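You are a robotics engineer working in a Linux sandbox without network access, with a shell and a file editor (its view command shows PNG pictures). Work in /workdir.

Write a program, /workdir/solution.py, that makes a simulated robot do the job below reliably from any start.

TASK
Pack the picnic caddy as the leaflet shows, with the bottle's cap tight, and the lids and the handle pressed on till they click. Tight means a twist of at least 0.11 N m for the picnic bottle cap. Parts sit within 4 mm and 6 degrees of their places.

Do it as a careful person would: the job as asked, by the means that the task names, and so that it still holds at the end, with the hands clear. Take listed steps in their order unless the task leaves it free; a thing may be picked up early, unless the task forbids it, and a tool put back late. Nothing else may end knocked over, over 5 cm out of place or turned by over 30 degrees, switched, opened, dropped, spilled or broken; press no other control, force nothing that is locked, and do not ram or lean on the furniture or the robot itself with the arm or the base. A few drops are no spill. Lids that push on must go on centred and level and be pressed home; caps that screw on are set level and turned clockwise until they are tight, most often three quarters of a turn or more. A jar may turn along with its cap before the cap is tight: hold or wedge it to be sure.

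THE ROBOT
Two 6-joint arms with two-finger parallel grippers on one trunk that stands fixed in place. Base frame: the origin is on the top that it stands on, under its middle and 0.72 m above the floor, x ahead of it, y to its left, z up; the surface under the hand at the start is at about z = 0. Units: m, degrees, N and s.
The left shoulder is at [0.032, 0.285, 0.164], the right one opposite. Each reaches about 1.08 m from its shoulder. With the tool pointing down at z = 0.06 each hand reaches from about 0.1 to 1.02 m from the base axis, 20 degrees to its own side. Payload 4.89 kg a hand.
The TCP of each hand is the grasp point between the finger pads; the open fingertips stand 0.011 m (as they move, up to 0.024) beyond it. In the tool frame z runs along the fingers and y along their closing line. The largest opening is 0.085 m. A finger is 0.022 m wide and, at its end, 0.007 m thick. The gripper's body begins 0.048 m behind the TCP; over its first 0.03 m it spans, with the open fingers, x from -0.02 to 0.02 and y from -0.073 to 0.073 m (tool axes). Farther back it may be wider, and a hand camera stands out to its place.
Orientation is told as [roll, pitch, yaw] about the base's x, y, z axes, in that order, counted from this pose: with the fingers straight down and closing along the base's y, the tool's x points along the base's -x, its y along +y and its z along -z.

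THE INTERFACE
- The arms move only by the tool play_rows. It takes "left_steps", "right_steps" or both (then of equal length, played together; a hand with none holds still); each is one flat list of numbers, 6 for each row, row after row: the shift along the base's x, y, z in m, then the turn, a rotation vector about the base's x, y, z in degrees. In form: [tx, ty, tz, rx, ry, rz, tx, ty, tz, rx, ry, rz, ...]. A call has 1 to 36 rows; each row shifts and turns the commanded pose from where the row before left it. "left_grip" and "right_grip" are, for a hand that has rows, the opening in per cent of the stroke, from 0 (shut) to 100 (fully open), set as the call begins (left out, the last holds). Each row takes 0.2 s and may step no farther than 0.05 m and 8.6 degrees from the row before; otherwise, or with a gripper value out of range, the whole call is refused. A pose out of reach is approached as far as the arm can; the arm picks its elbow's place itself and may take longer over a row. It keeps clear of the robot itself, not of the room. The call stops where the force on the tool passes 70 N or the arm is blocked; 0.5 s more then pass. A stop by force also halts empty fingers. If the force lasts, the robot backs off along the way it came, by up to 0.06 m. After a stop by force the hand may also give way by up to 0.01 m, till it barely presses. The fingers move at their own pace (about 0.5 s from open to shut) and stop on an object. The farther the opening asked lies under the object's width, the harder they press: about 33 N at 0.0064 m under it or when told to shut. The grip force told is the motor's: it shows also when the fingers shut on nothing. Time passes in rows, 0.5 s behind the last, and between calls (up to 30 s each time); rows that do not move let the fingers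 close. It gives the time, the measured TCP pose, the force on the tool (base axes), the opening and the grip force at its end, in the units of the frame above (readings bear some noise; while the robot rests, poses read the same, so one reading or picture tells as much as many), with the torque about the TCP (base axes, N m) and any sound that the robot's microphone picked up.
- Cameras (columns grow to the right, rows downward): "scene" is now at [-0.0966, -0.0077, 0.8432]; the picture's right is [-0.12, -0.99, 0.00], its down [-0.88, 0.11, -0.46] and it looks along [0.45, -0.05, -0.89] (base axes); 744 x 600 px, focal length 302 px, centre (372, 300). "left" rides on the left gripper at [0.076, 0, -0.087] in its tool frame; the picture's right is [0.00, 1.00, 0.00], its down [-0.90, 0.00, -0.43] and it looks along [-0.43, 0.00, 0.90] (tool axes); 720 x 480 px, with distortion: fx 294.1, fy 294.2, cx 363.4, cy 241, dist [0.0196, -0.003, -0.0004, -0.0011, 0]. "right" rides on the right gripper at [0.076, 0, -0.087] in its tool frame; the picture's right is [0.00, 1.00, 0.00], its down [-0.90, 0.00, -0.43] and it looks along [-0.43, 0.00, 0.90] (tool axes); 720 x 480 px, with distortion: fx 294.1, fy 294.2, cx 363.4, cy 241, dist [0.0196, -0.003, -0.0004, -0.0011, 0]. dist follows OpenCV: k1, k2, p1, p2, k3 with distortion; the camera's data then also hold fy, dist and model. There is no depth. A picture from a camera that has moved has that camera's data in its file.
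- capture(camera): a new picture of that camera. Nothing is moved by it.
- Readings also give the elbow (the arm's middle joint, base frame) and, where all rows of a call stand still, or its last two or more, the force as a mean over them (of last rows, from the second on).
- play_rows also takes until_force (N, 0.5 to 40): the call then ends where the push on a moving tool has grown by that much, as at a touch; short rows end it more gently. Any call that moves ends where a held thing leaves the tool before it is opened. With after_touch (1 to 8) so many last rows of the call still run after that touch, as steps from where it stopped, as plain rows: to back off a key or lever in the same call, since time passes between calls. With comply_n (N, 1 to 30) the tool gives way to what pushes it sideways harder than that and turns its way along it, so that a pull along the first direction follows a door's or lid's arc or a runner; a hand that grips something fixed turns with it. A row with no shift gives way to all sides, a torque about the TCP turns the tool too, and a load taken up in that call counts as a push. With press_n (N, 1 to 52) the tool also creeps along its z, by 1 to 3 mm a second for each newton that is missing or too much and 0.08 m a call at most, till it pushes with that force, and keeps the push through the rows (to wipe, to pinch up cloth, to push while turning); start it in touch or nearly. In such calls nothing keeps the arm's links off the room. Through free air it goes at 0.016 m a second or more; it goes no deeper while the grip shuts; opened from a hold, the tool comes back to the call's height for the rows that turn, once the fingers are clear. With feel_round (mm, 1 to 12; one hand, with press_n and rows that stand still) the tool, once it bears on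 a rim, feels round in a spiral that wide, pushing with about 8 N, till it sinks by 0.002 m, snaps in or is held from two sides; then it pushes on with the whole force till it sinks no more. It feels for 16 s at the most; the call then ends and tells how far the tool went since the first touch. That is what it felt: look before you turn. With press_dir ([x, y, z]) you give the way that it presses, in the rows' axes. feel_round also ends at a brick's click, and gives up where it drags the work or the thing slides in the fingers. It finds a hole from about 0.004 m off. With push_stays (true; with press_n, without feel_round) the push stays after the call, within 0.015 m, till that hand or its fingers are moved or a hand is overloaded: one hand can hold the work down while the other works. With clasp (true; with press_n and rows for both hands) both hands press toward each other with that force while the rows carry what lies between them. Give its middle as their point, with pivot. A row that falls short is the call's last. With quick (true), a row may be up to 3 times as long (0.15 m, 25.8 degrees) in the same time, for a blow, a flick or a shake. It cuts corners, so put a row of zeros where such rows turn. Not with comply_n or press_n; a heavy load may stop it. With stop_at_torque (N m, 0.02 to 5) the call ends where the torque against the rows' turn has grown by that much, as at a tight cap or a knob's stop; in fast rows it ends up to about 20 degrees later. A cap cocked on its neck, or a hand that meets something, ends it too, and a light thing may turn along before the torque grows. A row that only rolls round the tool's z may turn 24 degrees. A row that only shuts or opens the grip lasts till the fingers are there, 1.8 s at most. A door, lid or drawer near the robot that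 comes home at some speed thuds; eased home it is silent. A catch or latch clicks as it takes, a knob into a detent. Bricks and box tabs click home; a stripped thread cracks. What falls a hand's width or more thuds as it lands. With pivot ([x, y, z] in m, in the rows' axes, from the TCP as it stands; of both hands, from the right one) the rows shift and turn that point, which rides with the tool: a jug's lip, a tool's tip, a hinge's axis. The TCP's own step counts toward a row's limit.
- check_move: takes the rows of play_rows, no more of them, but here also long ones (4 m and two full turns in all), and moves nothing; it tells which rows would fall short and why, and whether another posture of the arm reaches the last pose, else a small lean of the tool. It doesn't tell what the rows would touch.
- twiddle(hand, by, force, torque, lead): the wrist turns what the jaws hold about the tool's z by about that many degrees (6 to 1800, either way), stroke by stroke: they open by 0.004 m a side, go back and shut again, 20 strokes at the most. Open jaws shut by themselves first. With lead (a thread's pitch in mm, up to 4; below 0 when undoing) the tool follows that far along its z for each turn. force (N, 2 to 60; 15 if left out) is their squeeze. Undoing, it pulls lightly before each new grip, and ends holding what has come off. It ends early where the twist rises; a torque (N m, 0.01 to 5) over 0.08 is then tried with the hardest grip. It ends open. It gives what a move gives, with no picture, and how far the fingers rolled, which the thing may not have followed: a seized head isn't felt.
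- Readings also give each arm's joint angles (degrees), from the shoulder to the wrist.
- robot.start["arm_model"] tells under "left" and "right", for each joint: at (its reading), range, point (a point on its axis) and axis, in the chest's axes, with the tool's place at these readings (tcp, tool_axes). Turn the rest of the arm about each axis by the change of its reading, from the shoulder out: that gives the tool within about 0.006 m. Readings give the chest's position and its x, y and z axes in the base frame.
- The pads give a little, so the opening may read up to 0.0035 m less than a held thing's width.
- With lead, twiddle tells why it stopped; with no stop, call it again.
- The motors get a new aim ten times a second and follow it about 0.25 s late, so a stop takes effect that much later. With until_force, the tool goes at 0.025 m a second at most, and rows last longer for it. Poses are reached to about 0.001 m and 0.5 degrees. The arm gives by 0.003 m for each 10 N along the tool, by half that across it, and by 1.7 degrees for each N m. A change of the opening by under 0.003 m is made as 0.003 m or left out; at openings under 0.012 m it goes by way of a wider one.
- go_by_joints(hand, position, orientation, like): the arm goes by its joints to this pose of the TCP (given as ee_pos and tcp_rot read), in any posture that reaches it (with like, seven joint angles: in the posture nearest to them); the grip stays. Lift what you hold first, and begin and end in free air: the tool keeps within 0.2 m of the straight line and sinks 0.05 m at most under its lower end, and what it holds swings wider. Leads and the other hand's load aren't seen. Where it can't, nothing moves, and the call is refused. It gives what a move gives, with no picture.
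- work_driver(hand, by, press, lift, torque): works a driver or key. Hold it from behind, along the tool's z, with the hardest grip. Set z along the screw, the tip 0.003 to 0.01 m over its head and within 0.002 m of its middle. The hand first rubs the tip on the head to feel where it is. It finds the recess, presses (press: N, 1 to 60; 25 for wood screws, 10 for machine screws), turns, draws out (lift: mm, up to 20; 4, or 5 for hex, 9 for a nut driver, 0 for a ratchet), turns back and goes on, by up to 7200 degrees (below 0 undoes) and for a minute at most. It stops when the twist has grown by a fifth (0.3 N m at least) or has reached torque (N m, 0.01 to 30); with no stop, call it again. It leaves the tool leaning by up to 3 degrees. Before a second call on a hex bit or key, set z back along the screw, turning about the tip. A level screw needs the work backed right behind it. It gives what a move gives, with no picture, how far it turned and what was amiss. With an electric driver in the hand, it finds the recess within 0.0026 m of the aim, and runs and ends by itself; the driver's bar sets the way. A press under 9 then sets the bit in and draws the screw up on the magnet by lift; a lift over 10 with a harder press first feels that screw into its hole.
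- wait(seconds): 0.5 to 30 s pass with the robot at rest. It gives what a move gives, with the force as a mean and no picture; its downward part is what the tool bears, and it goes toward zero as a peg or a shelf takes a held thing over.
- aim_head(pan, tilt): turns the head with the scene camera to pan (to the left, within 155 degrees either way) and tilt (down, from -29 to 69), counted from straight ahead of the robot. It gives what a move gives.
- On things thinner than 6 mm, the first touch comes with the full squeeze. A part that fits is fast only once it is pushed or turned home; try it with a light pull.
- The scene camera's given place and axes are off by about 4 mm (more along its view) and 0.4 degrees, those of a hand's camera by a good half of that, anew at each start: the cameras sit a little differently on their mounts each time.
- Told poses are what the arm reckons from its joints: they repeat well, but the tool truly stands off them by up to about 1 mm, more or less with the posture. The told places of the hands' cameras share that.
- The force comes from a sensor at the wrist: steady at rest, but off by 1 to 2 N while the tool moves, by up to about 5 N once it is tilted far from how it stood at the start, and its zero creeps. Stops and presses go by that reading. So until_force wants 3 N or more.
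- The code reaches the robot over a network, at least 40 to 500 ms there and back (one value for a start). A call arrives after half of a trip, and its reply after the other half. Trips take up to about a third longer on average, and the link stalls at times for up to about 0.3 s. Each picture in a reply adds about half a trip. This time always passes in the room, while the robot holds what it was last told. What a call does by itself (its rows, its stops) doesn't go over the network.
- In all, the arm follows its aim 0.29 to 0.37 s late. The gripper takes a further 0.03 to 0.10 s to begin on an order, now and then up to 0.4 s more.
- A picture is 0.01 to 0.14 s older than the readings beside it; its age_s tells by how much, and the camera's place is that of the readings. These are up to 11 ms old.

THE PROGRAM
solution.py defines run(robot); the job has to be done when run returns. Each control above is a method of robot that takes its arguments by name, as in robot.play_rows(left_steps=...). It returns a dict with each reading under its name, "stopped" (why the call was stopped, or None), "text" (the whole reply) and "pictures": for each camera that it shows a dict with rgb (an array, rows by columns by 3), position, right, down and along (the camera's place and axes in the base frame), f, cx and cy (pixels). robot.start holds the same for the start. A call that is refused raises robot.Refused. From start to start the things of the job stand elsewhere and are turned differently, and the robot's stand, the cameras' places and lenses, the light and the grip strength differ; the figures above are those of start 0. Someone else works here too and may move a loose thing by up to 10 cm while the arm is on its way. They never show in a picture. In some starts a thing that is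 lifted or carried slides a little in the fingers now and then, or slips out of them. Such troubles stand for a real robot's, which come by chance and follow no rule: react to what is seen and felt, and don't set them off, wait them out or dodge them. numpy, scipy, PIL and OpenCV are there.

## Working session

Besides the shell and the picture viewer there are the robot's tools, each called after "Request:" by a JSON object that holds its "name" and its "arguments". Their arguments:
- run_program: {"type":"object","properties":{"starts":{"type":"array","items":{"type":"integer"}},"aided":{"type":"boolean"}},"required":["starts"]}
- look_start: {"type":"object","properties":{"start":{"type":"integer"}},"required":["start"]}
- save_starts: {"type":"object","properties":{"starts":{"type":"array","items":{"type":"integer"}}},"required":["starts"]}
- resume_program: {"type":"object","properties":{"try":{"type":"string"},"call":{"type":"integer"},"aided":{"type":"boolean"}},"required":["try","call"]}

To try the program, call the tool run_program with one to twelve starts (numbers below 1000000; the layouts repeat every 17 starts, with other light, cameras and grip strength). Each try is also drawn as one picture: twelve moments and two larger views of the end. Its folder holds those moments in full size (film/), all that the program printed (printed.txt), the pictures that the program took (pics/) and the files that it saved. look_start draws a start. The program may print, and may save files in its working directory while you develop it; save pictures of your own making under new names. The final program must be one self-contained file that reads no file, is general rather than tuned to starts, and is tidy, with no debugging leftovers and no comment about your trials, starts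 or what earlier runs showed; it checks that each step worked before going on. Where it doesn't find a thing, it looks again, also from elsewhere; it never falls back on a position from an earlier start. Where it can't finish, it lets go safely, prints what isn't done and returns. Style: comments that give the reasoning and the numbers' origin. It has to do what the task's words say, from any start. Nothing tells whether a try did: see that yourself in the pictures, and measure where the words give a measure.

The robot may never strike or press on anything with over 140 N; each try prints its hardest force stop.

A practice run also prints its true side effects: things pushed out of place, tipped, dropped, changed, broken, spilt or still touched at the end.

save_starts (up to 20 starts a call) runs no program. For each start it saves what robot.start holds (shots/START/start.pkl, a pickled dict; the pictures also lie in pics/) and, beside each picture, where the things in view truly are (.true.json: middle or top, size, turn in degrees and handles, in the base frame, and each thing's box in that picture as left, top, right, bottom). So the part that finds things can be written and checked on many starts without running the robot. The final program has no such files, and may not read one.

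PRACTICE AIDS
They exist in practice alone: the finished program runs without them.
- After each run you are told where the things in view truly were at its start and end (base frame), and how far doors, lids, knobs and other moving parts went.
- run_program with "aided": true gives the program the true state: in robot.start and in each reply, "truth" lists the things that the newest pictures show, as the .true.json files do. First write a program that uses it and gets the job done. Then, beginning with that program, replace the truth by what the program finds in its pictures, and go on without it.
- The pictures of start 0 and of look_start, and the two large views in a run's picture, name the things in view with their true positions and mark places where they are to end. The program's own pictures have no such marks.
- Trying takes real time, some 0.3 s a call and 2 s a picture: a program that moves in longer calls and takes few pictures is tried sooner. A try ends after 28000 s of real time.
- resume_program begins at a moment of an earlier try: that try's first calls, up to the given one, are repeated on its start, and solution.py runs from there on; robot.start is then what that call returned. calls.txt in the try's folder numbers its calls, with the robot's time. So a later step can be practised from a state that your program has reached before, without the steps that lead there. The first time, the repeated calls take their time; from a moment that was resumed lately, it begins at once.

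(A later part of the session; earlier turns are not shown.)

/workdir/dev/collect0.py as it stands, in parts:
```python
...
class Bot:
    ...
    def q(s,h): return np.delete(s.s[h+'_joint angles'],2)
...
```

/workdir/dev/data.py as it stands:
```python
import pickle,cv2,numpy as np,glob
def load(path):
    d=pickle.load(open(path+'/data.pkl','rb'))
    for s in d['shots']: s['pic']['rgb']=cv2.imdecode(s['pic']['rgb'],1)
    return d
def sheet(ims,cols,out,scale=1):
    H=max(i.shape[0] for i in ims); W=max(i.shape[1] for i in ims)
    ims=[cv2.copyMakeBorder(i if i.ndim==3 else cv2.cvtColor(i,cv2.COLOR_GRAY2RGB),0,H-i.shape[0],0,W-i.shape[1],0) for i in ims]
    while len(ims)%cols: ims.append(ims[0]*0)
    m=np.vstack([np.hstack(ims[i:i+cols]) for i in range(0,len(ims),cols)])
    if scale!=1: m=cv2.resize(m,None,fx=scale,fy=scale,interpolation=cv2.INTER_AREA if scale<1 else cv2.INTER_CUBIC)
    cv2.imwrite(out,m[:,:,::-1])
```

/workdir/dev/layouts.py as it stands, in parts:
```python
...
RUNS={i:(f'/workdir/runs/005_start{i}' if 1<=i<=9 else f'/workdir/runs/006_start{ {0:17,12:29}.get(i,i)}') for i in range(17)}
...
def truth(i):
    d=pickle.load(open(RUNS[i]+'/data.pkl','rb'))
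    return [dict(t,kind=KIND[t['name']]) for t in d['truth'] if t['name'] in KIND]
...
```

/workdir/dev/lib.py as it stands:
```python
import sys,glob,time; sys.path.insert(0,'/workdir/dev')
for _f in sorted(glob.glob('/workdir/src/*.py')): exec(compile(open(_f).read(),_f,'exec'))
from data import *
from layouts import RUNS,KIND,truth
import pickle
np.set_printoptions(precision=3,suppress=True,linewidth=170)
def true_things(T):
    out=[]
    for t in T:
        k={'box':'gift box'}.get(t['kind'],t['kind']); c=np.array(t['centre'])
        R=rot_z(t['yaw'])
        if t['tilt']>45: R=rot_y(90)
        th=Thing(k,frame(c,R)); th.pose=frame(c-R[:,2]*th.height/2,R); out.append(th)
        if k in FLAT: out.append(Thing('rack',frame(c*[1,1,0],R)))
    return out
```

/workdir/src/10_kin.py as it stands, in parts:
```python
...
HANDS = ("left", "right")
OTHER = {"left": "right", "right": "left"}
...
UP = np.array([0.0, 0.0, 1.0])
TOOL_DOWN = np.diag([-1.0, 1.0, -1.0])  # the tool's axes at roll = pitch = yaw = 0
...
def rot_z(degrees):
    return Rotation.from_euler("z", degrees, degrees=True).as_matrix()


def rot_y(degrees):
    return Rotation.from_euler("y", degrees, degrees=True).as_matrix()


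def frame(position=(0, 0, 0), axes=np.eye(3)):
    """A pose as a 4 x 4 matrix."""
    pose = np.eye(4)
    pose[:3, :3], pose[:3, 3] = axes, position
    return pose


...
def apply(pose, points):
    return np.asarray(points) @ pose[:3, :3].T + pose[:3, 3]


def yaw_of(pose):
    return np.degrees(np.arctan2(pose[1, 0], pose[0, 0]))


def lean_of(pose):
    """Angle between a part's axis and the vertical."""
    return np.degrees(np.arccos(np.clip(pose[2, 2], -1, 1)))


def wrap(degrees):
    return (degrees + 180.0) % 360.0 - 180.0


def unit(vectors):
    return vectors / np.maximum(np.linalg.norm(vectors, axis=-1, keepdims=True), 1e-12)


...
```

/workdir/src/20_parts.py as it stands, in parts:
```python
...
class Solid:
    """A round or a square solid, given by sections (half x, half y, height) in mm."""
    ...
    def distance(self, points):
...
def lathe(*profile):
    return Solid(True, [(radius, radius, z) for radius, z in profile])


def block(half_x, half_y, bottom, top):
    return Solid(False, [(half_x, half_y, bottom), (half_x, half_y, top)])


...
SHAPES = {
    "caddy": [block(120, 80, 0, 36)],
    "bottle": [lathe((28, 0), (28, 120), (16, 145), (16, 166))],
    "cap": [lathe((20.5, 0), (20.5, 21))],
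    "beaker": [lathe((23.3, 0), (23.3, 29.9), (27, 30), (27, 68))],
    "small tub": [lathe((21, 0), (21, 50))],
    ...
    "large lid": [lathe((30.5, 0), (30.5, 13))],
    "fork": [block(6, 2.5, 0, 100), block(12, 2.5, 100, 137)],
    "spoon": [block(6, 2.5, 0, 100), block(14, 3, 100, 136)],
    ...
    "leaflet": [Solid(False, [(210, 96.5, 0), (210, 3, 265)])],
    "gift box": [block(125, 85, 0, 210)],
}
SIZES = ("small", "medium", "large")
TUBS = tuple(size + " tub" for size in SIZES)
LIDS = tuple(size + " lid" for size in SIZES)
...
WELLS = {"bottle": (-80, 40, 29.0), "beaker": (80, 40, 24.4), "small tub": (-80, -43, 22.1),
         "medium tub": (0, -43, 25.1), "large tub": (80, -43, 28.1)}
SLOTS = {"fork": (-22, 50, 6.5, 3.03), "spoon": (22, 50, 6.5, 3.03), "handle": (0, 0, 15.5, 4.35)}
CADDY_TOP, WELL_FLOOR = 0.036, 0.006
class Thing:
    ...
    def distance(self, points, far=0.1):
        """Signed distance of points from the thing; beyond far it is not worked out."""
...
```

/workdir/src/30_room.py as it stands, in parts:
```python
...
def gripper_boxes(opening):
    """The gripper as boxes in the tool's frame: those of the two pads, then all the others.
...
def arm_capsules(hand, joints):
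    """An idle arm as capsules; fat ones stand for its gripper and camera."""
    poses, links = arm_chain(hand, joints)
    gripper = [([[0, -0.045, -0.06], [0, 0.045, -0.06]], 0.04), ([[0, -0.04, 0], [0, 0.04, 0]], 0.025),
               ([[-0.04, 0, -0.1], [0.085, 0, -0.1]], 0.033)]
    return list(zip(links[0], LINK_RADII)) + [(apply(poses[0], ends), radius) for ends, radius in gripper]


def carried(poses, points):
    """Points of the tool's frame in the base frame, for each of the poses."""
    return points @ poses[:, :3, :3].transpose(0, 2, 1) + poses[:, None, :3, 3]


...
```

View /tmp/a.png

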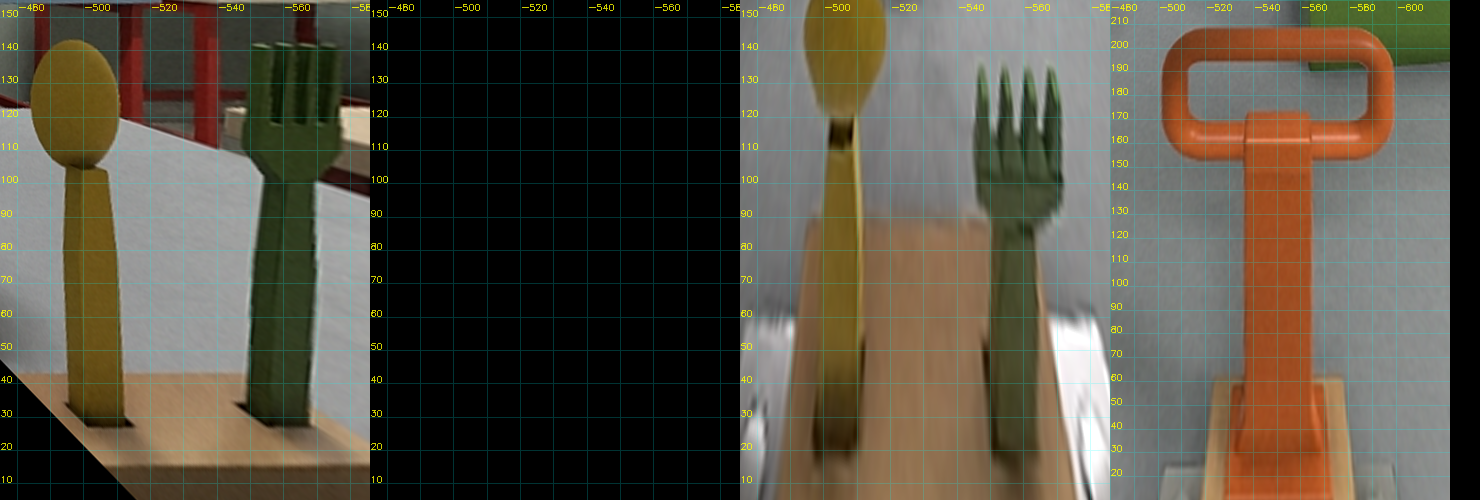

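```bash
cd /workdir && python - <<'E'
p='src/20_parts.py'; s=open(p).read()
a=s.index('    "fork": [block'); b=s.index('    "rack":')
s=s[:a]+'''    "fork": [Solid(False, [(6, 2.5, 0), (6, 2.5, 70), (4.5, 2.5, 96), (12, 2.5, 106), (12, 2.5, 137)])],
    "spoon": [Solid(False, [(6, 2.5, 0), (6, 2.5, 70), (4.5, 2, 99), (11, 1.5, 104), (14, 1.5, 117),
                            (11, 1.5, 130), (4, 1, 136)])],
    "handle": [block(14, 3.75, 0, 150), block(21, 12, 26, 30),
               Solid(False, [(40, 5, 150), (50.5, 5.5, 160), (50.5, 5.5, 193), (40, 5, 203)])],
'''+s[b:]
s=s.replace('''"beaker": [lathe((23.3, 0), (23.3, 29.9), (27, 30), (27, 68))],''','''"beaker": [lathe((23.3, 0), (23.3, 30)), lathe((27, 30), (27, 68))],''')
s=s.replace('''    "gift box": [block(125, 85, 0, 210)],''','''    "gift box": [block(125, 85, 0, 210)],
    "wall": [block(10, 1500, 0, 1500)],''')
open(p,'w').write(s)
E
cat > src/50_see.py <<'E'


# ======================================================================================
# Pictures
# ======================================================================================
class Camera:
    """What is learnt about one hand's camera: its true seat on the mount and its colour cast."""

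    def __init__(self):
        self.seat = np.eye(4)
        self.greys = []

    def balanced(self, rgb):
        """The picture scaled so that the grey table reads 1 in every channel."""
        sample = rgb[::6, ::6].reshape(-1, 3) + 1.0
        grey = sample[(sample.min(1) > 45) & (sample.max(1) < 1.35 * sample.min(1))]
        level = np.median(grey if len(grey) > 200 else sample, axis=0)
        if len(grey) > 200 or not self.greys:
            self.greys.append(level / level.mean())
        return (rgb / (np.median(self.greys, axis=0) * level.mean())).astype(np.float32)


# Colours as ranges of log(red / green) and log(green / blue), wide enough for shade and gloss.
COLOURS = {"green": ((-0.7, -0.04), (0.16, 2.5)), "orange": ((0.34, 2.5), (0.1, 2.5)),
           "yellow": ((0.05, 0.42), (0.45, 2.5)), "cream": ((0.0, 0.24), (0.045, 0.3)),
           "steel": ((-0.09, 0.07), (-0.1, 0.06)), "paper": ((-0.03, 0.14), (-0.04, 0.14))}
COLOUR_OF = {"caddy": "orange", "handle": "orange", "spoon": "yellow", "cap": "cream", "beaker": "cream",
             "leaflet": "paper", **dict.fromkeys(TUBS, "steel"),
             **dict.fromkeys(("bottle", "fork", "gift box") + LIDS, "green")}


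class View:
    """A hand camera's picture, with all that is needed to lay a model over it."""

    def __init__(self, camera, picture, tool, opening, capsules):
        self.camera, self.lens = camera, picture
        axes = np.stack([picture["right"], picture["down"], picture["along"]], 1)
        self.told = frame(picture["position"], Rotation.from_matrix(axes).as_matrix())
        self.rgb = camera.balanced(picture["rgb"])
        self.size = np.array(self.rgb.shape[1::-1])
        self.cache = {}
        self.free_depth = self.paint_robot(tool, opening, capsules)

    @property
    def pose(self):
        return self.told @ self.camera.seat

    def project(self, points, pose=None):
        """Pixels and depths of points in the base frame (OpenCV's lens model)."""
        pose = self.pose if pose is None else pose
        x, y, depth = np.moveaxis((points - pose[:3, 3]) @ pose[:3, :3], -1, 0)
        x, y = x / np.maximum(depth, 0.01), y / np.maximum(depth, 0.01)
        k1, k2, p1, p2, _ = self.lens["dist"]
        r2 = np.minimum(x * x + y * y, 3.0)  # far outside the picture the polynomial would fold back
        scale = 1 + r2 * (k1 + k2 * r2)
        column = self.lens["f"] * (x * scale + 2 * p1 * x * y + p2 * (r2 + 2 * x * x)) + self.lens["cx"]
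        row = self.lens["fy"] * (y * scale + 2 * p2 * x * y + p1 * (r2 + 2 * y * y)) + self.lens["cy"]
        return np.stack([column, row], -1), depth

    def paint_robot(self, tool, opening, capsules):
        """For each pixel, how far the camera sees before the robot itself is in the way."""
        free = np.full(self.rgb.shape[:2], 9.0, np.float32)
        balls = [(*self.project(middle), radius) for ends, radius in capsules
                 for middle in np.linspace(*ends, int(np.linalg.norm(ends[1] - ends[0]) / 0.03) + 2)]
        for pixel, depth, radius in sorted(balls, key=lambda ball: -ball[1]):
            if depth > 0.1 and abs(pixel).max() < 1500:
                cv2.circle(free, pixel.astype(int), int(1.1 * self.lens["f"] * radius / depth), depth, -1)
        pads, rest = gripper_boxes(opening)
        for box in pads + rest[:2] + [((-0.02, 0.02), (-0.075, 0.075), (-0.06, -0.048))]:
            corners = apply(tool, list(itertools.product(*box)))
            hull = cv2.convexHull(self.project(corners, self.told)[0].astype(np.int32))
            cv2.fillConvexPoly(free, hull, 0)
            cv2.polylines(free, [hull], True, 0, 15)  # the camera's seat is a few pixels off
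        free[:4], free[-4:], free[:, :4], free[:, -4:] = 0, 0, 0, 0
        return free

    def at(self, image, pixels):
        column, row = np.moveaxis(np.clip(pixels + 0.5, 0, self.size - 1).astype(int), -1, 0)
        return image[row, column]

    def shows(self, pixels, depths):
        return (depths > 0.03) & (depths < self.at(self.free_depth, pixels))

    def coloured(self, kind):
        """Where the picture has this kind of thing's colour, from 0 to 1."""
        name = COLOUR_OF[kind]
        if name not in self.cache:
            log = np.log(cv2.GaussianBlur(self.rgb, (0, 0), 1.0) + 0.04)  # the offset calms dark grain
            mask = cv2.inRange(-np.diff(log, axis=2), *np.array(COLOURS[name]).T) / np.float32(255)
            self.cache[name] = cv2.GaussianBlur(mask, (0, 0), 1.0)
        return self.cache[name]

    def edges(self, blur):
        """The edges' direction within about blur pixels, as the cosine and sine of twice the
        normal's angle. Their length saturates, so that a faint rim counts like a bold one."""
        if blur not in self.cache:
            smooth = cv2.GaussianBlur(self.rgb, (0, 0), 0.7)
            across, down = (cv2.Sobel(smooth, -1, *order, scale=1 / 8) for order in ((1, 0), (0, 1)))
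            xx, yy, xy = (cv2.GaussianBlur((a * b).mean(2), (0, 0), blur)
                          for a, b in ((across, across), (down, down), (across, down)))
            grain = 3 * np.median(xx + yy) + 1e-4
            self.cache[blur] = (np.dstack([xx - yy, 2 * xy]) / (xx + yy + grain)[..., None]).astype(np.float16)
        return self.cache[blur]


# ======================================================================================
# Laying a thing's outline over the pictures
# ======================================================================================
def ring_edge(middle, radius, cap, count, hollow=False):
    """Rows (point, tangent, the normals of the two faces that meet) along a round edge."""
    angles = 2 * np.pi * (np.arange(count) + 0.5) / count
    out = np.stack([np.cos(angles), np.sin(angles), 0 * angles], 1)
    return np.stack([middle + radius * out, np.cross(UP, out), cap + 0 * out, -out if hollow else out], 1)


def straight_edge(start, end, first, second):
    """The same along a straight edge; its corners are left out."""
    count = int(np.clip(np.linalg.norm(end - start) / 0.005, 1, 14))
    points = start + (end - start) * (np.arange(count)[:, None] + 0.7) / (count + 0.4)
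    return np.stack([points, *(unit(v) + 0 * points for v in (end - start, first, second))], 1)


def square_edges(solid, middle=(0, 0, 0), hollow=False):
    """The edges of a square solid: up its corners and round its two ends. Of a hole, its mouth."""
    signs = np.array([[1, 1], [-1, 1], [-1, -1], [1, -1]])
    corners = middle + np.array([np.c_[signs * (x, y), np.full(4, z)]
                                 for x, y, z in zip(solid.half_x, solid.half_y, solid.z)])
    following = np.roll(corners, -1, axis=1)
    faces = np.cross(following[:-1] - corners[:-1], corners[1:] - corners[:-1]) * (-1 if hollow else 1)
    edges = [straight_edge(corners[-1, i], following[-1, i], UP, faces[-1, i]) for i in range(4)]
    if not hollow:
        edges += [straight_edge(corners[0, i], following[0, i], -UP, faces[0, i]) for i in range(4)]
        edges += [straight_edge(corners[level, i], corners[level + 1, i], faces[level, i - 1], faces[level, i])
                  for level in range(len(faces)) for i in range(4)]
    return edges


RIM_INSIDE = {"beaker": 0.0243, "bottle": 0.0135}  # radii of the mouths that have a broad rim


@functools.cache
def sharp_edges(kind):
    edges = []
    for solid in SHAPES[kind]:
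        if solid.is_round:
            edges += [ring_edge(solid.z[0] * UP, solid.half_x[0], -UP, 20)]
            if solid is SHAPES[kind][-1]:
                edges += [ring_edge(solid.z[-1] * UP, solid.half_x[-1], UP, 48)]
        else:
            edges += square_edges(solid)
    if kind in RIM_INSIDE:
        edges += [ring_edge(SHAPES[kind][-1].z[-1] * UP, RIM_INSIDE[kind], UP, 32, hollow=True)]
    if kind == "caddy":
        for x, y, radius in WELLS.values():
            edges += [ring_edge([x * MM, y * MM, CADDY_TOP], radius * MM, UP, 32, hollow=True)]
        for x, y, half_x, half_y in SLOTS.values():
            edges += square_edges(block(half_x, half_y, -1, 0), [x * MM, y * MM, CADDY_TOP], hollow=True)
    return np.concatenate(edges)


def outline(kind, eyes, step=1):
    """A thing's edges as seen from eyes (N x 3, in its own frame): points, tangents, directions
    into the thing (N x S x 3 each) and whether each faces the eye."""
    point, tangent, first, second = sharp_edges(kind)[::step].transpose(1, 0, 2)
    sight = eyes[:, None] - point
    facing = np.maximum((sight * first).sum(-1), (sight * second).sum(-1)) > 0.002
    pieces = [(point + 0 * sight, tangent + 0 * sight, -first - second + 0 * sight, facing)]
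    for solid in SHAPES[kind]:
        if solid.is_round:  # a round side has its edge where the line of sight grazes it
            count = max(int(np.ptp(solid.z) / 0.007 / step), 1)
            z = np.tile(solid.z[0] + np.ptp(solid.z) * (np.arange(count) + 0.5) / count, 2)
            radius = np.interp(z, solid.z, solid.half_x)
            slope = (np.interp(z + 1e-5, solid.z, solid.half_x) - radius) / 1e-5
            cosine = (radius + slope * (eyes[:, 2:] - z)) / np.maximum(np.hypot(eyes[:, :1], eyes[:, 1:2]), 1e-6)
            angle = np.arctan2(eyes[:, 1:2], eyes[:, :1]) + np.repeat([1, -1], count) * np.arccos(cosine.clip(-1, 1))
            out = np.stack([np.cos(angle), np.sin(angle), 0 * angle], -1)
            pieces.append((radius[:, None] * out + z[:, None] * UP, slope[:, None] * out + UP, -out, abs(cosine) < 0.9))
    return [np.concatenate(part, axis=1) for part in zip(*pieces)]


def drawn(view, kind, poses, step=1):
    """The outline of a thing at each of the poses in a view: its points in the thing's frame,
    their pixels, the outward normals in the picture and whether each can show."""
    eyes = ((view.pose[:3, 3] - poses[:, :3, 3])[:, None] @ poses[:, :3, :3])[:, 0]
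    points, tangents, inward, facing = outline(kind, eyes, step)
    pixels, depths = view.project(carried(poses, points))
    along = unit(view.project(carried(poses, points + 1e-4 * tangents))[0] - pixels)
    # Seen from the eye, the thing lies on this side of its edge.
    side = np.sign((np.cross(points - eyes[:, None], tangents) * inward).sum(-1))
    normals = side[..., None] * np.stack([along[..., 1], -along[..., 0]], -1)
    return points, pixels, normals, facing & view.shows(pixels, depths)


def rough_scores(kind, poses, views, blur, step):
    """For many poses, the share of the outline that has an edge nearby and the colour within."""
    hits, counts = np.zeros(len(poses)), np.zeros(len(poses))
    for view in views:
        pixels, depths = view.project(carried(poses, [[0, 0, SHAPES[kind][-1].z[-1] / 2]])[:, 0])
        framed = np.flatnonzero((depths > 0.05) & (depths < 0.75) & (abs(pixels / view.size - 0.5) < 0.6).all(1))
        for batch in np.array_split(framed, len(framed) // 3000 + 1):
            _, pixels, normals, seen = drawn(view, kind, poses[batch], step)
            x, y = np.moveaxis(normals, -1, 0)
            edge = view.at(view.edges(blur), pixels)
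            match = (edge[..., 0] * (x * x - y * y) + edge[..., 1] * 2 * x * y).clip(-0.3, 1)
            hits[batch] += (seen * match * view.at(view.coloured(kind), pixels - (blur + 0.5) * normals)).sum(1)
            counts[batch] += seen.sum(1)
    return hits / (counts + 40 / step)  # the added count keeps a glimpse from scoring high


def hidden(points, eye, things):
    """Whether the line of sight to each point passes through one of the things."""
    reach = np.r_[0.003, 0.006, np.arange(0.01, 0.1, 0.005), np.arange(0.1, 0.4, 0.01)]
    sight = eye - points
    rays = points[:, None] + np.minimum(reach, np.linalg.norm(sight, axis=1)[:, None])[..., None] * unit(sight)[:, None]
    return np.any([(thing.distance(rays, 0.0) < -0.0006).any(1) for thing in things], axis=0)


def find_edges(view, kind, pixels, normals, reach):
    """Looks along each normal, up to reach pixels, for an edge with the thing's colour within.
    Gives how far out it lies and how sure it is (0 to 1)."""
    offsets = np.arange(-reach - 1, reach + 1.1, 0.5)
    line = pixels[:, None] + offsets[:, None] * normals[:, None]
    beside = normals[:, None, ::-1] * [1, -1]
    profile = np.mean([cv2.remap(view.rgb, (line + side * beside).astype(np.float32), None, cv2.INTER_CUBIC)
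                       for side in (-1, 0, 1)], axis=0)
    slope = np.sqrt(((profile[:, 2:] - profile[:, :-2]) ** 2).mean(2))
    before, here, after = slope[:, :-2], slope[:, 1:-1], slope[:, 2:]
    offsets = offsets[2:-2]
    colour = view.at(view.coloured(kind), line[:, 2:-2] - 1.5 * normals[:, None])
    # A step of 5 % of the table's brightness in one pixel stands well clear of the grain.
    sure = (here >= before) & (here > after)
    sure = sure * here ** 2 / (here ** 2 + 0.035 ** 2) * np.minimum(0.15 + 1.5 * colour, 1)
    best = (sure * here ** 0.3 * np.exp(-0.5 * (offsets / reach) ** 2)).argmax(1)
    before, here, after, sure = (values[np.arange(len(best)), best] for values in (before, here, after, sure))
    return offsets[best] + 0.25 * ((after - before) / np.maximum(2 * here - before - after, 1e-9)).clip(-1, 1), sure


def nudge(change):
    """A small change of pose from shifts in mm and turns in degrees."""
    return frame(change[:3] * MM, Rotation.from_rotvec(change[3:], degrees=True).as_matrix())


SEAT_DOUBT = np.array([2.5, 2.5, 2.5, 0.3, 0.3, 0.3])  # mm and degrees, as the task tells


def fit(thing, views, things, doubt, reaches=(4, 2, 1.5), basis=None, calibrate=False):
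    """The pose, near the thing's own, at which its outline lies best on the edges in the views.
    Doubt tells how far it may be off (mm, degrees) along and about the axes of the basis, its own
    by default. With calibrate, the seat of the views' camera is fitted too. Also gives the share
    of the visible outline that then lies on an edge, and the number of visible points."""
    basis = thing.pose if basis is None else basis
    within = np.linalg.inv(basis) @ thing.pose
    doubt = np.r_[doubt, SEAT_DOUBT * calibrate]
    free = np.flatnonzero(doubt)
    change = np.zeros(12)
    others = [other for other in things if other is not thing]

    def pose_of(change):
        return basis @ nudge(change[:6]) @ within

    def misses(change):
        pose, seat = pose_of(change), nudge(change[6:])
        return np.concatenate([((view.project(apply(pose, points), view.pose @ seat)[0] - found) * normals).sum(1)
                               for view, points, normals, found, _ in matches])

    for reach in reaches:
        pose, matches = pose_of(change), []
        for view in views:
            points, _, normals, seen = (part[0] for part in drawn(view, thing.kind, pose[None]))
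            if seen.sum() >= 4:
                seen[seen] = ~hidden(apply(pose, points[seen]), view.pose[:3, 3], others + [Thing(thing.kind, pose)])
            if seen.sum() >= 4:
                pixels = view.project(apply(pose, points[seen]), view.pose @ nudge(change[6:]))[0]
                offsets, sure = find_edges(view, thing.kind, pixels, normals[seen], reach)
                matches.append((view, points[seen], normals[seen], pixels + offsets[:, None] * normals[seen], sure))
        if not matches:
            return thing.pose, 0.0, 0
        sure = np.concatenate([match[-1] for match in matches])
        miss = misses(change)
        slopes = np.stack([(misses(change + 0.01 * np.eye(12)[i]) - miss) / 0.01 for i in free], 1)
        step = np.zeros(len(free))
        for scale in np.geomspace(reach, reach / 4, 5):  # stray edges lose their weight by and by
            weights = sure / (1 + ((miss + slopes @ step) / scale) ** 2) ** 2
            prior = doubt[free] ** -2.0
            step = -np.linalg.solve(slopes.T * weights @ slopes + np.diag(prior),
                                    slopes.T * weights @ miss + prior * change[free])
        change[free] += step
    share = (sure * np.exp(-0.5 * (misses(change) / 0.8) ** 2)).mean()
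    if calibrate:
        views[0].camera.seat = views[0].camera.seat @ nudge(change[6:])
    return pose_of(change), share, len(sure)
E
cat > dev/vis.py <<'E'
from lib import *
def tool_of(st,h): return frame(st[h+'_ee_pos'],Rotation.from_euler('xyz',st[h+'_tcp_rot'],degrees=True).as_matrix()@TOOL_DOWN)
def mkview(s,cams):
    st=s['state']; h=s['cam']; q={a:np.delete(st[a+'_joint angles'],2) for a in HANDS}
    v=View(cams[h],s['pic'],tool_of(st,h),st[h+'_grip_width'],POST+arm_capsules(OTHER[h],q[OTHER[h]])+arm_capsules(h,q[h])[:4]); v.hand=h; v.raw=s['pic']['rgb']; return v
def survey_views(i):
    cams={h:Camera() for h in HANDS}
    return [mkview(s,cams) for s in load(RUNS[i])['shots'] if s['tag']=='survey' and s['cam']!='scene']
def overlay(v,things,sc=2,crop=None,only=None,mask=True):
    im=np.clip(v.rgb*130,0,255).astype(np.uint8)
    if mask: im[v.free_depth<5]=im[v.free_depth<5]*0.7+[0,0,50]
    im=cv2.resize(im,None,fx=sc,fy=sc,interpolation=cv2.INTER_CUBIC)
    for t in (only or things):
        if t.kind not in COLOUR_OF: continue
        P,px,n,seen=(a[0] for a in drawn(v,t.kind,t.pose[None]))
        if seen.sum(): seen[seen]=~hidden(apply(t.pose,P[seen]),v.pose[:3,3],things)
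        for p,m in zip(px[seen],n[seen]):
            a=(p+0.5)*sc-0.5; cv2.line(im,(a*16).astype(int),((a+4*m)*16).astype(int),(255,0,255),1,cv2.LINE_AA,4)
    if crop is not None:
        c,w,h=crop; p=(v.project(np.array(c))[0]*sc).astype(int); x=np.clip(p[0]-w//2,0,im.shape[1]-w); y=np.clip(p[1]-h//2,0,im.shape[0]-h); im=im[y:y+h,x:x+w]
    return im
if __name__=='__main__':
    i=int(sys.argv[1]); V=survey_views(i); T=true_things(truth(i)); C=[t for t in T if t.kind=='caddy'][0]
    for h in HANDS:
        t0=time.time(); P,s,n=fit(C,[v for v in V if v.hand==h],T,[10,10,0,0,0,3],(8,4,2,1.5),calibrate=True); print(h,P[:3,3],yaw_of(P),s,n,time.time()-t0)
    for t in T:
        if t.kind in COLOUR_OF:
            t0=time.time(); P,s,n=fit(t,V,T,[5,5,0,0,0,3]); r=rough_scores(t.kind,P[None],V,1.5,1)[0]
            print(f'{t.kind:12s}',(P[:3,3]-t.pose[:3,3])*1000,f'{wrap(yaw_of(P)-yaw_of(t.pose)):.1f} share {s:.2f} n {n} rough {r:.2f} t {time.time()-t0:.2f}'); t.pose=P
    sheet([overlay(V[k],T) for k in (1,4)],1,'/tmp/a.png')
E
cd dev; python vis.py 13
```

```text
left [ 0.362  0.029 -0.   ] 178.81824763785283 0.9348828018093359 1018 0.1551647186279297
right [ 0.361  0.029 -0.   ] 179.10080718057864 0.8803699597557446 880 0.12813568115234375
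caddy        [ 0.903 -0.204  0.   ] -0.2 share 0.82 n 1907 rough 0.86 t 0.47
small tub    [-0.715 -1.079  0.   ] 0.0 share 0.63 n 425 rough 0.67 t 0.12
medium tub   [-0.052 -0.686  0.   ] 0.0 share 0.67 n 441 rough 0.72 t 0.05
large tub    [1.32  1.404 0.   ] 0.0 share 0.58 n 434 rough 0.71 t 0.05
bottle       [ 0.    -0.959  1.014] 90.0 share 0.12 n 595 rough 0.12 t 0.15
beaker       [ 0.013 -0.231  0.   ] -0.0 share 0.76 n 875 rough 0.78 t 0.17
beaker       [ 1.639 -0.342  0.   ] 0.0 share 0.81 n 672 rough 0.74 t 0.08
fork         [0.97  0.595 0.   ] 0.5 share 0.42 n 308 rough 0.30 t 0.04
spoon        [-3.979 -0.467  0.   ] 0.6 share 0.53 n 257 rough 0.43 t 0.12
small lid    [ 1.757 -0.344  0.   ] 0.0 share 0.79 n 292 rough 0.68 t 0.04
medium lid   [ 0.283 -0.523  0.   ] 0.0 share 0.76 n 354 rough 0.52 t 0.05
large lid    [2.437 0.696 0.   ] 0.0 share 0.71 n 219 rough 0.63 t 0.03
cap          [-0.095  0.45   0.   ] -0.0 share 0.89 n 401 rough 0.81 t 0.05
handle       [0.439 0.45  0.   ] -1.6 share 0.47 n 700 rough 0.46 t 0.09
leaflet      [2.437 2.497 0.   ] -0.3 share 0.52 n 284 rough 0.57 t 0.13
gift box     [0.792 0.648 0.   ] 0.1 share 0.68 n 358 rough 0.67 t 0.05
```

View /tmp/a.png

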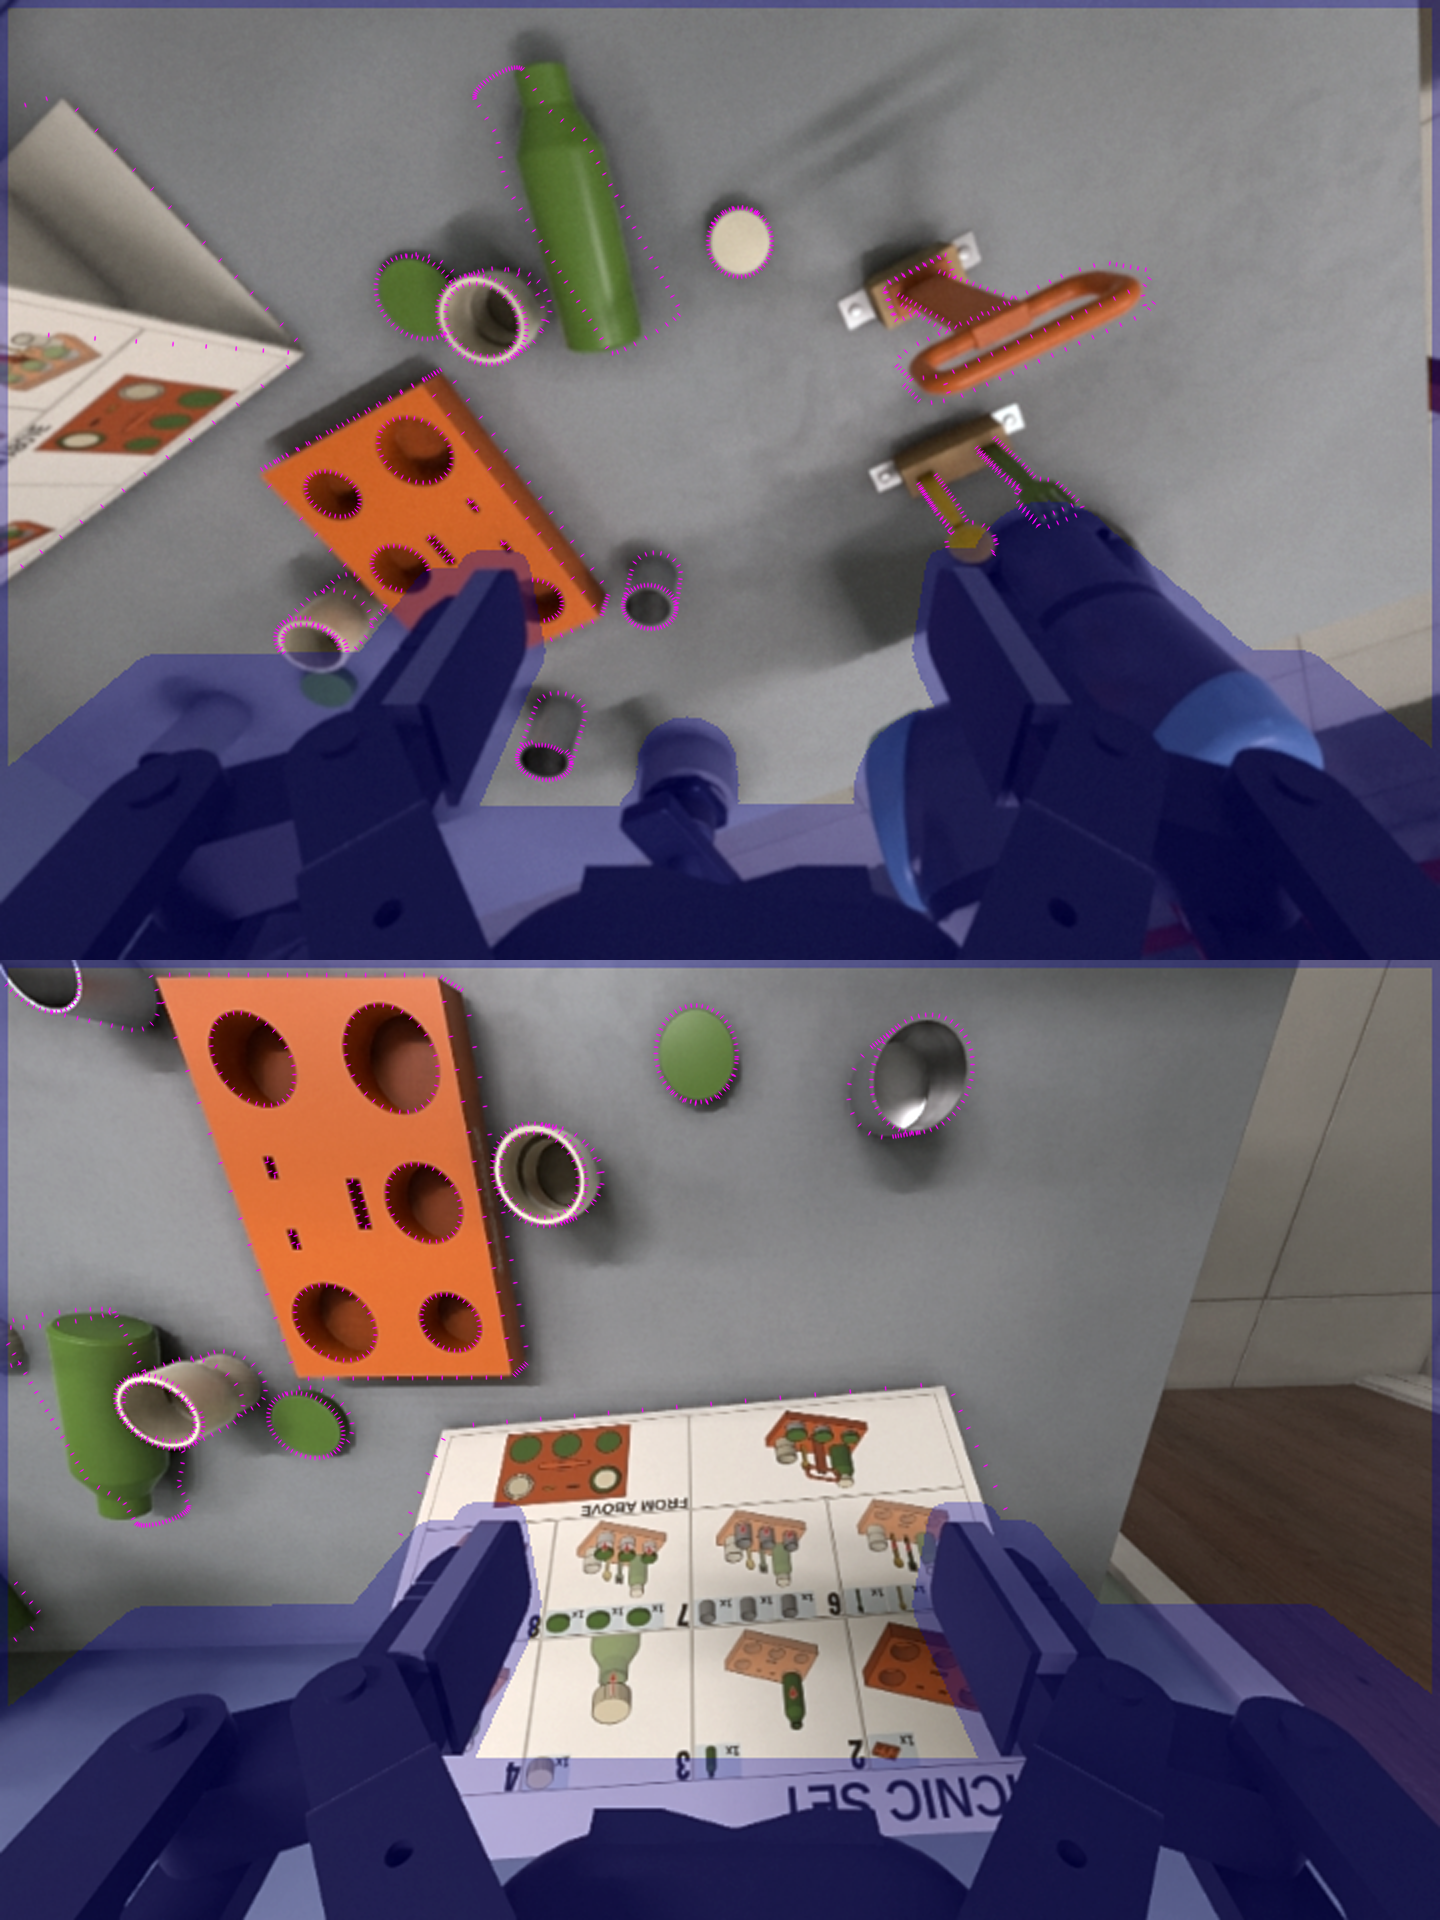

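```bash
cd /workdir && python - <<'E'
p='src/50_see.py'; s=open(p).read()
s=s.replace('''    def coloured(self, kind):
        """Where the picture has this kind of thing's colour, from 0 to 1."""
        name = COLOUR_OF[kind]
        if name not in self.cache:
            log = np.log(cv2.GaussianBlur(self.rgb, (0, 0), 1.0) + 0.04)  # the offset calms dark grain
            mask = cv2.inRange(-np.diff(log, axis=2), *np.array(COLOURS[name]).T) / np.float32(255)
            self.cache[name] = cv2.GaussianBlur(mask, (0, 0), 1.0)
        return self.cache[name]
''','''    def coloured(self, kind, spread=0):
        """Where the picture has this kind of thing's colour within spread pixels, from 0 to 1."""
        key = COLOUR_OF[kind], spread
        if key not in self.cache:
            log = np.log(cv2.GaussianBlur(self.rgb, (0, 0), 1.0) + 0.04)  # the offset calms dark grain
            mask = cv2.inRange(-np.diff(log, axis=2), *np.array(COLOURS[key[0]]).T)
            mask = cv2.dilate(cv2.GaussianBlur(mask, (0, 0), 1.0), np.ones((2 * spread + 1,) * 2))
            self.cache[key] = (mask / 255).astype(np.float16)
        return self.cache[key]
''')
s=s.replace("view.at(view.coloured(kind), pixels - (blur + 0.5) * normals)).sum(1)","view.at(view.coloured(kind, blur), pixels - blur * normals)).sum(1)")
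open(p,'w').write(s)
p='dev/lib.py'; s=open(p).read()
s=s.replace("R=rot_y(90)","R=rot_z(t['yaw']-90)@rot_y(90)")
open(p,'w').write(s)
E
cat > src/60_find.py <<'E'


# ======================================================================================
# Finding things on the table
# ======================================================================================
TABLE = np.array([[-0.1, -0.9], [0.85, 0.9]])  # corners of what the arms can reach and see
RACK_FLOOR = 0.005  # flat parts stand so high in their racks


def resting_pose(kind, lying):
    """The pose of a thing that stands or lies with its middle over the origin."""
    thing = Thing(kind, np.eye(4))
    if not lying:
        return frame(RACK_FLOOR * UP * (kind in FLAT))
    axes = rot_y(90) @ rot_z(90)
    return frame(max(solid.half_y.max() for solid in thing.shape) * UP - thing.height / 2 * axes[:, 2], axes)


def placed(rest, spots):
    """The resting pose at each of the spots (x, y, yaw)."""
    poses = np.tile(np.eye(4), (len(spots), 1, 1))
    poses[:, :3, :3] = Rotation.from_euler("z", spots[:, 2:], degrees=True).as_matrix()
    poses[:, :2, 3] = spots[:, :2]
    return poses @ rest


def settle(thing, views, things, doubt=6.0, reaches=(4, 2, 1.5)):
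    """Fits a thing that rests on the table or, with some play, in its rack."""
    lying = lean_of(thing.pose) > 45
    lean = 1.5 if thing.kind in FLAT and not lying else 0.0
    turn = 0.0 if thing.is_round and not lying else doubt
    basis = frame(thing.middle if lying else thing.pose[:3, 3])
    return fit(thing, views, things, [doubt, doubt, 0, lean, lean, turn], reaches, basis)


def candidates(kind, lying, views, things, region):
    """Where in the region a thing of this kind may rest, as (score, thing), from a coarse grid
    of spots, a finer one round the best of these and a fit at the best of those."""
    rest = resting_pose(kind, lying)
    model = Thing(kind, rest)
    step = np.clip(model.bound / 9, 0.007, 0.02)
    grid = np.stack(np.meshgrid(*(np.arange(low, high, step) for low, high in region.T)), -1).reshape(-1, 2)
    middles = np.c_[grid, np.full(len(grid), model.middle[2])]
    votes, seen = np.zeros(len(grid)), np.zeros(len(grid))
    for view in views:
        pixels, depths = view.project(middles)
        shows = view.shows(pixels, depths) & (depths < 0.75)
        votes += shows * view.at(view.coloured(kind, 4), pixels)
        seen += shows
    free = np.all([thing.distance(middles) > 0.008 for thing in things if thing.kind != "rack"] + [seen > 0], axis=0)
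    grid = grid[free & (votes > 0.55 * seen)]
    if len(grid) == 0:
        return []
    turning = lying or not model.is_round
    turn = np.degrees(step / np.linalg.norm(apply(rest, model.skin)[:, :2], axis=1).max()) if turning else 360.0
    # Of a part that looks the same from behind, the side toward the robot is taken as its front.
    yaws = np.arange(-180, 180 if lying or kind == "caddy" else 0, turn)
    spots = np.array([(x, y, yaw) for x, y in grid for yaw in yaws])
    blur = 3 if step < 0.012 else 6
    spots = spots[np.argsort(-rough_scores(kind, placed(rest, spots), views, blur, 4))[:120]]
    around = np.array(list(itertools.product((-1, 0, 1), (-1, 0, 1), (-1, 0, 1) if turning else (0,))))
    spots = (spots[:, None] + around * [step, step, turn] / 3).reshape(-1, 3)
    scores = rough_scores(kind, placed(rest, spots), views, blur // 2 + 1, 2)
    found = []
    while len(found) < 5 and scores.max() > 0.15:
        best = spots[scores.argmax()]
        thing = Thing(kind, placed(rest, best[None])[0])
        thing.pose, share, count = settle(thing, views, things, reaches=(blur + 2, 3, 2, 1.5))
        found.append((share * count / (count + 25), thing))
        scores[(np.linalg.norm(spots[:, :2] - best[:2], axis=1) < 0.02) & (abs(wrap(spots[:, 2] - best[2])) < 90)] = 0
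    return found


def overlap(first, second):
    points = np.vstack([apply(first.pose, first.skin), first.middle])
    return second.distance(points).min() < -0.003 or first.distance(second.middle[None]).min() < 0


# Things that can be taken for one another compete; the boldest come first and explain away
# edges that would mislead the search for the faint steel tubs.
RIVALS = [("caddy",), ("gift box",), ("leaflet",), ("bottle",), ("handle",), ("spoon",), ("fork",),
          ("beaker", "cap"), LIDS, TUBS]
LEAST_SCORE = 0.3


def search(wanted, views, things, lying=False, region=TABLE):
    """Looks for things of the wanted kinds (a list, with repeats) and gives those it finds."""
    wanted, found = list(wanted), []
    for kinds in RIVALS:
        offers = [offer for kind in kinds if kind in wanted
                  for offer in candidates(kind, lying, views, things + found, region)]
        if DEBUG: DEBUG(offers)
        for score, thing in sorted(offers, key=lambda offer: -offer[0]):
            solid = [other for other in things + found if other.kind != "rack"]
            if score > LEAST_SCORE and thing.kind in wanted and not any(overlap(thing, other) for other in solid):
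                wanted.remove(thing.kind)
                found.append(thing)
    return found
DEBUG=None
E
cat > dev/t_find.py <<'E'
from vis import *
import vis,lib
ALL=['caddy','gift box','leaflet','bottle','handle','spoon','fork','beaker','beaker','cap',*LIDS,*TUBS]
for i in map(int,sys.argv[1:]):
    V=survey_views(i); T=true_things(truth(i)); t0=time.time(); log=[]
    def dbg(offers):
        for s,t in offers:
            ok=any(u.kind==t.kind and np.linalg.norm(u.middle-t.middle)<0.008 and (t.kind!='caddy' or abs(wrap(yaw_of(u.pose)-yaw_of(t.pose)))<5) for u in T); log.append((t.kind,ok,s))
    C=search(['caddy'],V,[]); lib.DEBUG=dbg
    for h in HANDS: fit(C[0],[v for v in V if v.hand==h],C,[3,3,0,0,0,1],(6,3,2,1.5),calibrate=True)
    F=search(ALL,V,[]); rest=list(ALL)
    for f in F: rest.remove(f.kind)
    F+=search(rest,V,F,True); lib.DEBUG=None
    out=''
    for u in T:
        if u.kind=='rack': continue
        e=min([np.linalg.norm(f.middle-u.middle) for f in F if f.kind==u.kind]+[9])*1000
        tr=[s for k,ok,s in log if k==u.kind and ok]; fa=[s for k,ok,s in log if k==u.kind and not ok]
        out+=f" {u.kind[0]+u.kind.split()[-1][:3]} {e:.0f}:{100*max(tr+[0]):.0f}/{100*max(fa+[0]):.0f}"+('!!' if e>6 else '')
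    print(i,f'{time.time()-t0:.0f}s',out,flush=True)
E
cd dev; export OMP_NUM_THREADS=1 OPENBLAS_NUM_THREADS=1; (python t_find.py 0 1 2 3 4 5 6 7 8 > /tmp/p1 2>&1 &  python t_find.py 9 10 11 12 13 14 15 16 > /tmp/p2 2>&1; wait); cat /tmp/p1 /tmp/p2
```

```text
0 26s  ccad 2:78/50 stub 1:59/38 mtub 0:56/40 ltub 1:60/29 bbot 2:56/28 bbea 2:79/27 bbea 1:79/27 ffor 479:0/66!! sspo 1:47/23 slid 1:64/40 mlid 1:71/36 llid 1:51/37 ccap 2:76/38 hhan 4:48/31 llea 3:53/42 gbox 4:59/48
1 25s  ccad 0:87/53 stub 2:64/43 mtub 2:62/40 ltub 1:59/36 bbot 1:60/42 bbea 1:78/27 bbea 1:78/27 ffor 546:0/65!! sspo 2:55/38 slid 1:67/39 mlid 1:72/40 llid 1:66/39 ccap 1:84/43 hhan 5:62/41 llea 2:54/39 gbox 2:78/56
2 26s  ccad 2:89/52 stub 3:63/35 mtub 2:65/49 ltub 2:57/28 bbot 3:66/33 bbea 2:83/24 bbea 2:83/24 ffor 480:0/63!! sspo 1:49/24 slid 2:77/42 mlid 2:77/48 llid 2:70/41 ccap 2:83/37 hhan 3:51/35 llea 5:50/41 gbox 3:71/52
3 26s  ccad 1:84/52 stub 1:64/46 mtub 2:65/40 ltub 1:64/37 bbot 1:53/37 bbea 1:75/17 ffor 506:38/56!! sspo 1:43/27 slid 1:78/45 mlid 1:79/40 llid 1:69/37 ccap 1:84/39 hhan 3:48/32 llea 5:48/39 gbox 1:67/49 bbea 1:75/17
4 24s  ccad 1:85/50 stub 2:58/45 ltub 1:49/35 bbot 1:60/15 bbea 1:75/27 bbea 1:75/27 ffor 453:34/35!! sspo 1:48/25 slid 2:75/41 mlid 2:67/41 llid 2:77/39 ccap 1:74/34 hhan 2:49/36 llea 4:41/39 mtub 1:58/37 gbox 1:72/56
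5 24s  ccad 1:87/52 stub 1:59/48 mtub 2:52/47 ltub 0:60/31 bbot 1:52/42 bbea 2:84/26 bbea 1:84/26 slid 1:78/43 mlid 1:73/40 llid 1:72/34 ccap 1:77/39 hhan 5:59/35 llea 1:49/38 gbox 2:75/55 ffor 542:43/48!! sspo 3:48/36
6 26s  ccad 1:90/56 stub 3:72/46 mtub 1:64/51 ltub 3:63/38 bbot 2:68/34 bbea 2:88/24 bbea 1:88/24 ffor 452:0/61!! sspo 2:54/0 slid 1:77/45 mlid 1:76/44 llid 1:78/36 ccap 1:80/41 hhan 2:52/31 llea 4:55/44 gbox 1:67/49
7 27s  ccad 2:89/55 stub 2:57/48 mtub 1:58/37 ltub 1:53/37 bbot 2:64/33 bbea 1:81/25 ffor 454:0/64!! sspo 3:54/0 slid 2:70/37 mlid 2:68/43 llid 2:79/34 ccap 2:82/39 hhan 2:55/32 llea 1:56/43 gbox 2:70/55 bbea 3:81/25
8 27s  ccad 1:84/50 stub 3:52/46 mtub 3:51/33 ltub 2:54/31 bbot 1:50/35 bbea 1:72/22 slid 1:67/36 mlid 1:74/37 llid 1:70/40 ccap 1:85/34 hhan 2:49/31 llea 4:50/41 gbox 1:68/49 sspo 1:49/20 bbea 1:72/22 ffor 454:0/65!!
9 27s  ccad 0:84/54 mtub 1:57/35 ltub 1:55/34 bbot 1:59/36 bbea 1:83/19 bbea 0:83/19 ffor 455:0/70!! sspo 1:52/0 slid 1:69/39 llid 1:70/34 ccap 1:83/41 hhan 2:53/34 llea 4:54/42 gbox 0:68/52 stub 2:46/41 mlid 1:53/42
10 27s  ccad 1:73/48 stub 2:62/40 mtub 1:62/39 ltub 2:56/34 bbot 1:44/36 bbea 3:83/25 bbea 2:83/25 ffor 464:35/53!! sspo 1:44/35 slid 3:72/41 mlid 2:71/44 llid 3:74/43 ccap 1:78/43 hhan 5:46/33 llea 3:53/47 gbox 2:65/48
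11 25s  ccad 1:90/55 stub 1:68/38 mtub 0:62/39 ltub 1:67/35 bbot 2:67/21 bbea 1:82/18 bbea 1:82/18 ffor 5:33/62 sspo 1:49/25 slid 1:78/47 mlid 1:75/45 llid 1:72/43 ccap 1:79/47 hhan 3:50/34 llea 4:48/40 gbox 2:69/51
12 25s  ccad 0:78/50 stub 1:62/43 mtub 0:51/37 ltub 1:55/33 bbot 1:61/40 bbea 0:78/27 bbea 1:78/27 ffor 9000:0/31!! sspo 1:52/38 slid 2:59/43 mlid 2:63/44 llid 2:59/36 ccap 1:78/39 hhan 5:59/38 llea 2:49/39
13 27s  ccad 1:84/50 stub 1:57/39 mtub 1:63/43 ltub 2:55/34 bbot 591:0/43!! bbea 0:79/17 bbea 2:79/17 ffor 477:28/61!! sspo 2:48/18 slid 2:73/42 mlid 1:71/44 llid 2:65/41 ccap 1:83/36 hhan 2:47/31 llea 4:48/39 gbox 1:65/47
14 24s  ccad 1:80/47 stub 1:60/45 mtub 2:65/44 ltub 2:65/38 bbot 1:53/42 bbea 1:74/24 bbea 1:74/24 slid 1:68/40 mlid 2:71/48 llid 1:69/41 ccap 2:39/46 gbox 1:78/56 llea 3:50/37 ffor 473:0/34!! sspo 4:39/38 hhan 3:56/36
15 26s  ccad 2:89/55 stub 1:58/50 mtub 1:60/45 ltub 1:60/33 bbot 2:64/40 bbea 2:79/29 bbea 2:79/29 ffor 480:0/67!! sspo 2:51/29 slid 2:74/46 mlid 3:79/44 llid 2:70/38 ccap 1:79/39 hhan 2:54/34 llea 3:53/43 gbox 1:65/53
16 25s  ccad 1:86/52 stub 1:69/42 mtub 2:58/37 ltub 0:57/38 bbot 1:51/45 bbea 1:79/22 bbea 1:79/22 slid 2:72/42 mlid 2:76/42 llid 1:77/38 ccap 1:83/40 hhan 3:50/33 llea 2:50/41 gbox 1:72/52 ffor 503:29/62!! sspo 3:48/28
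```

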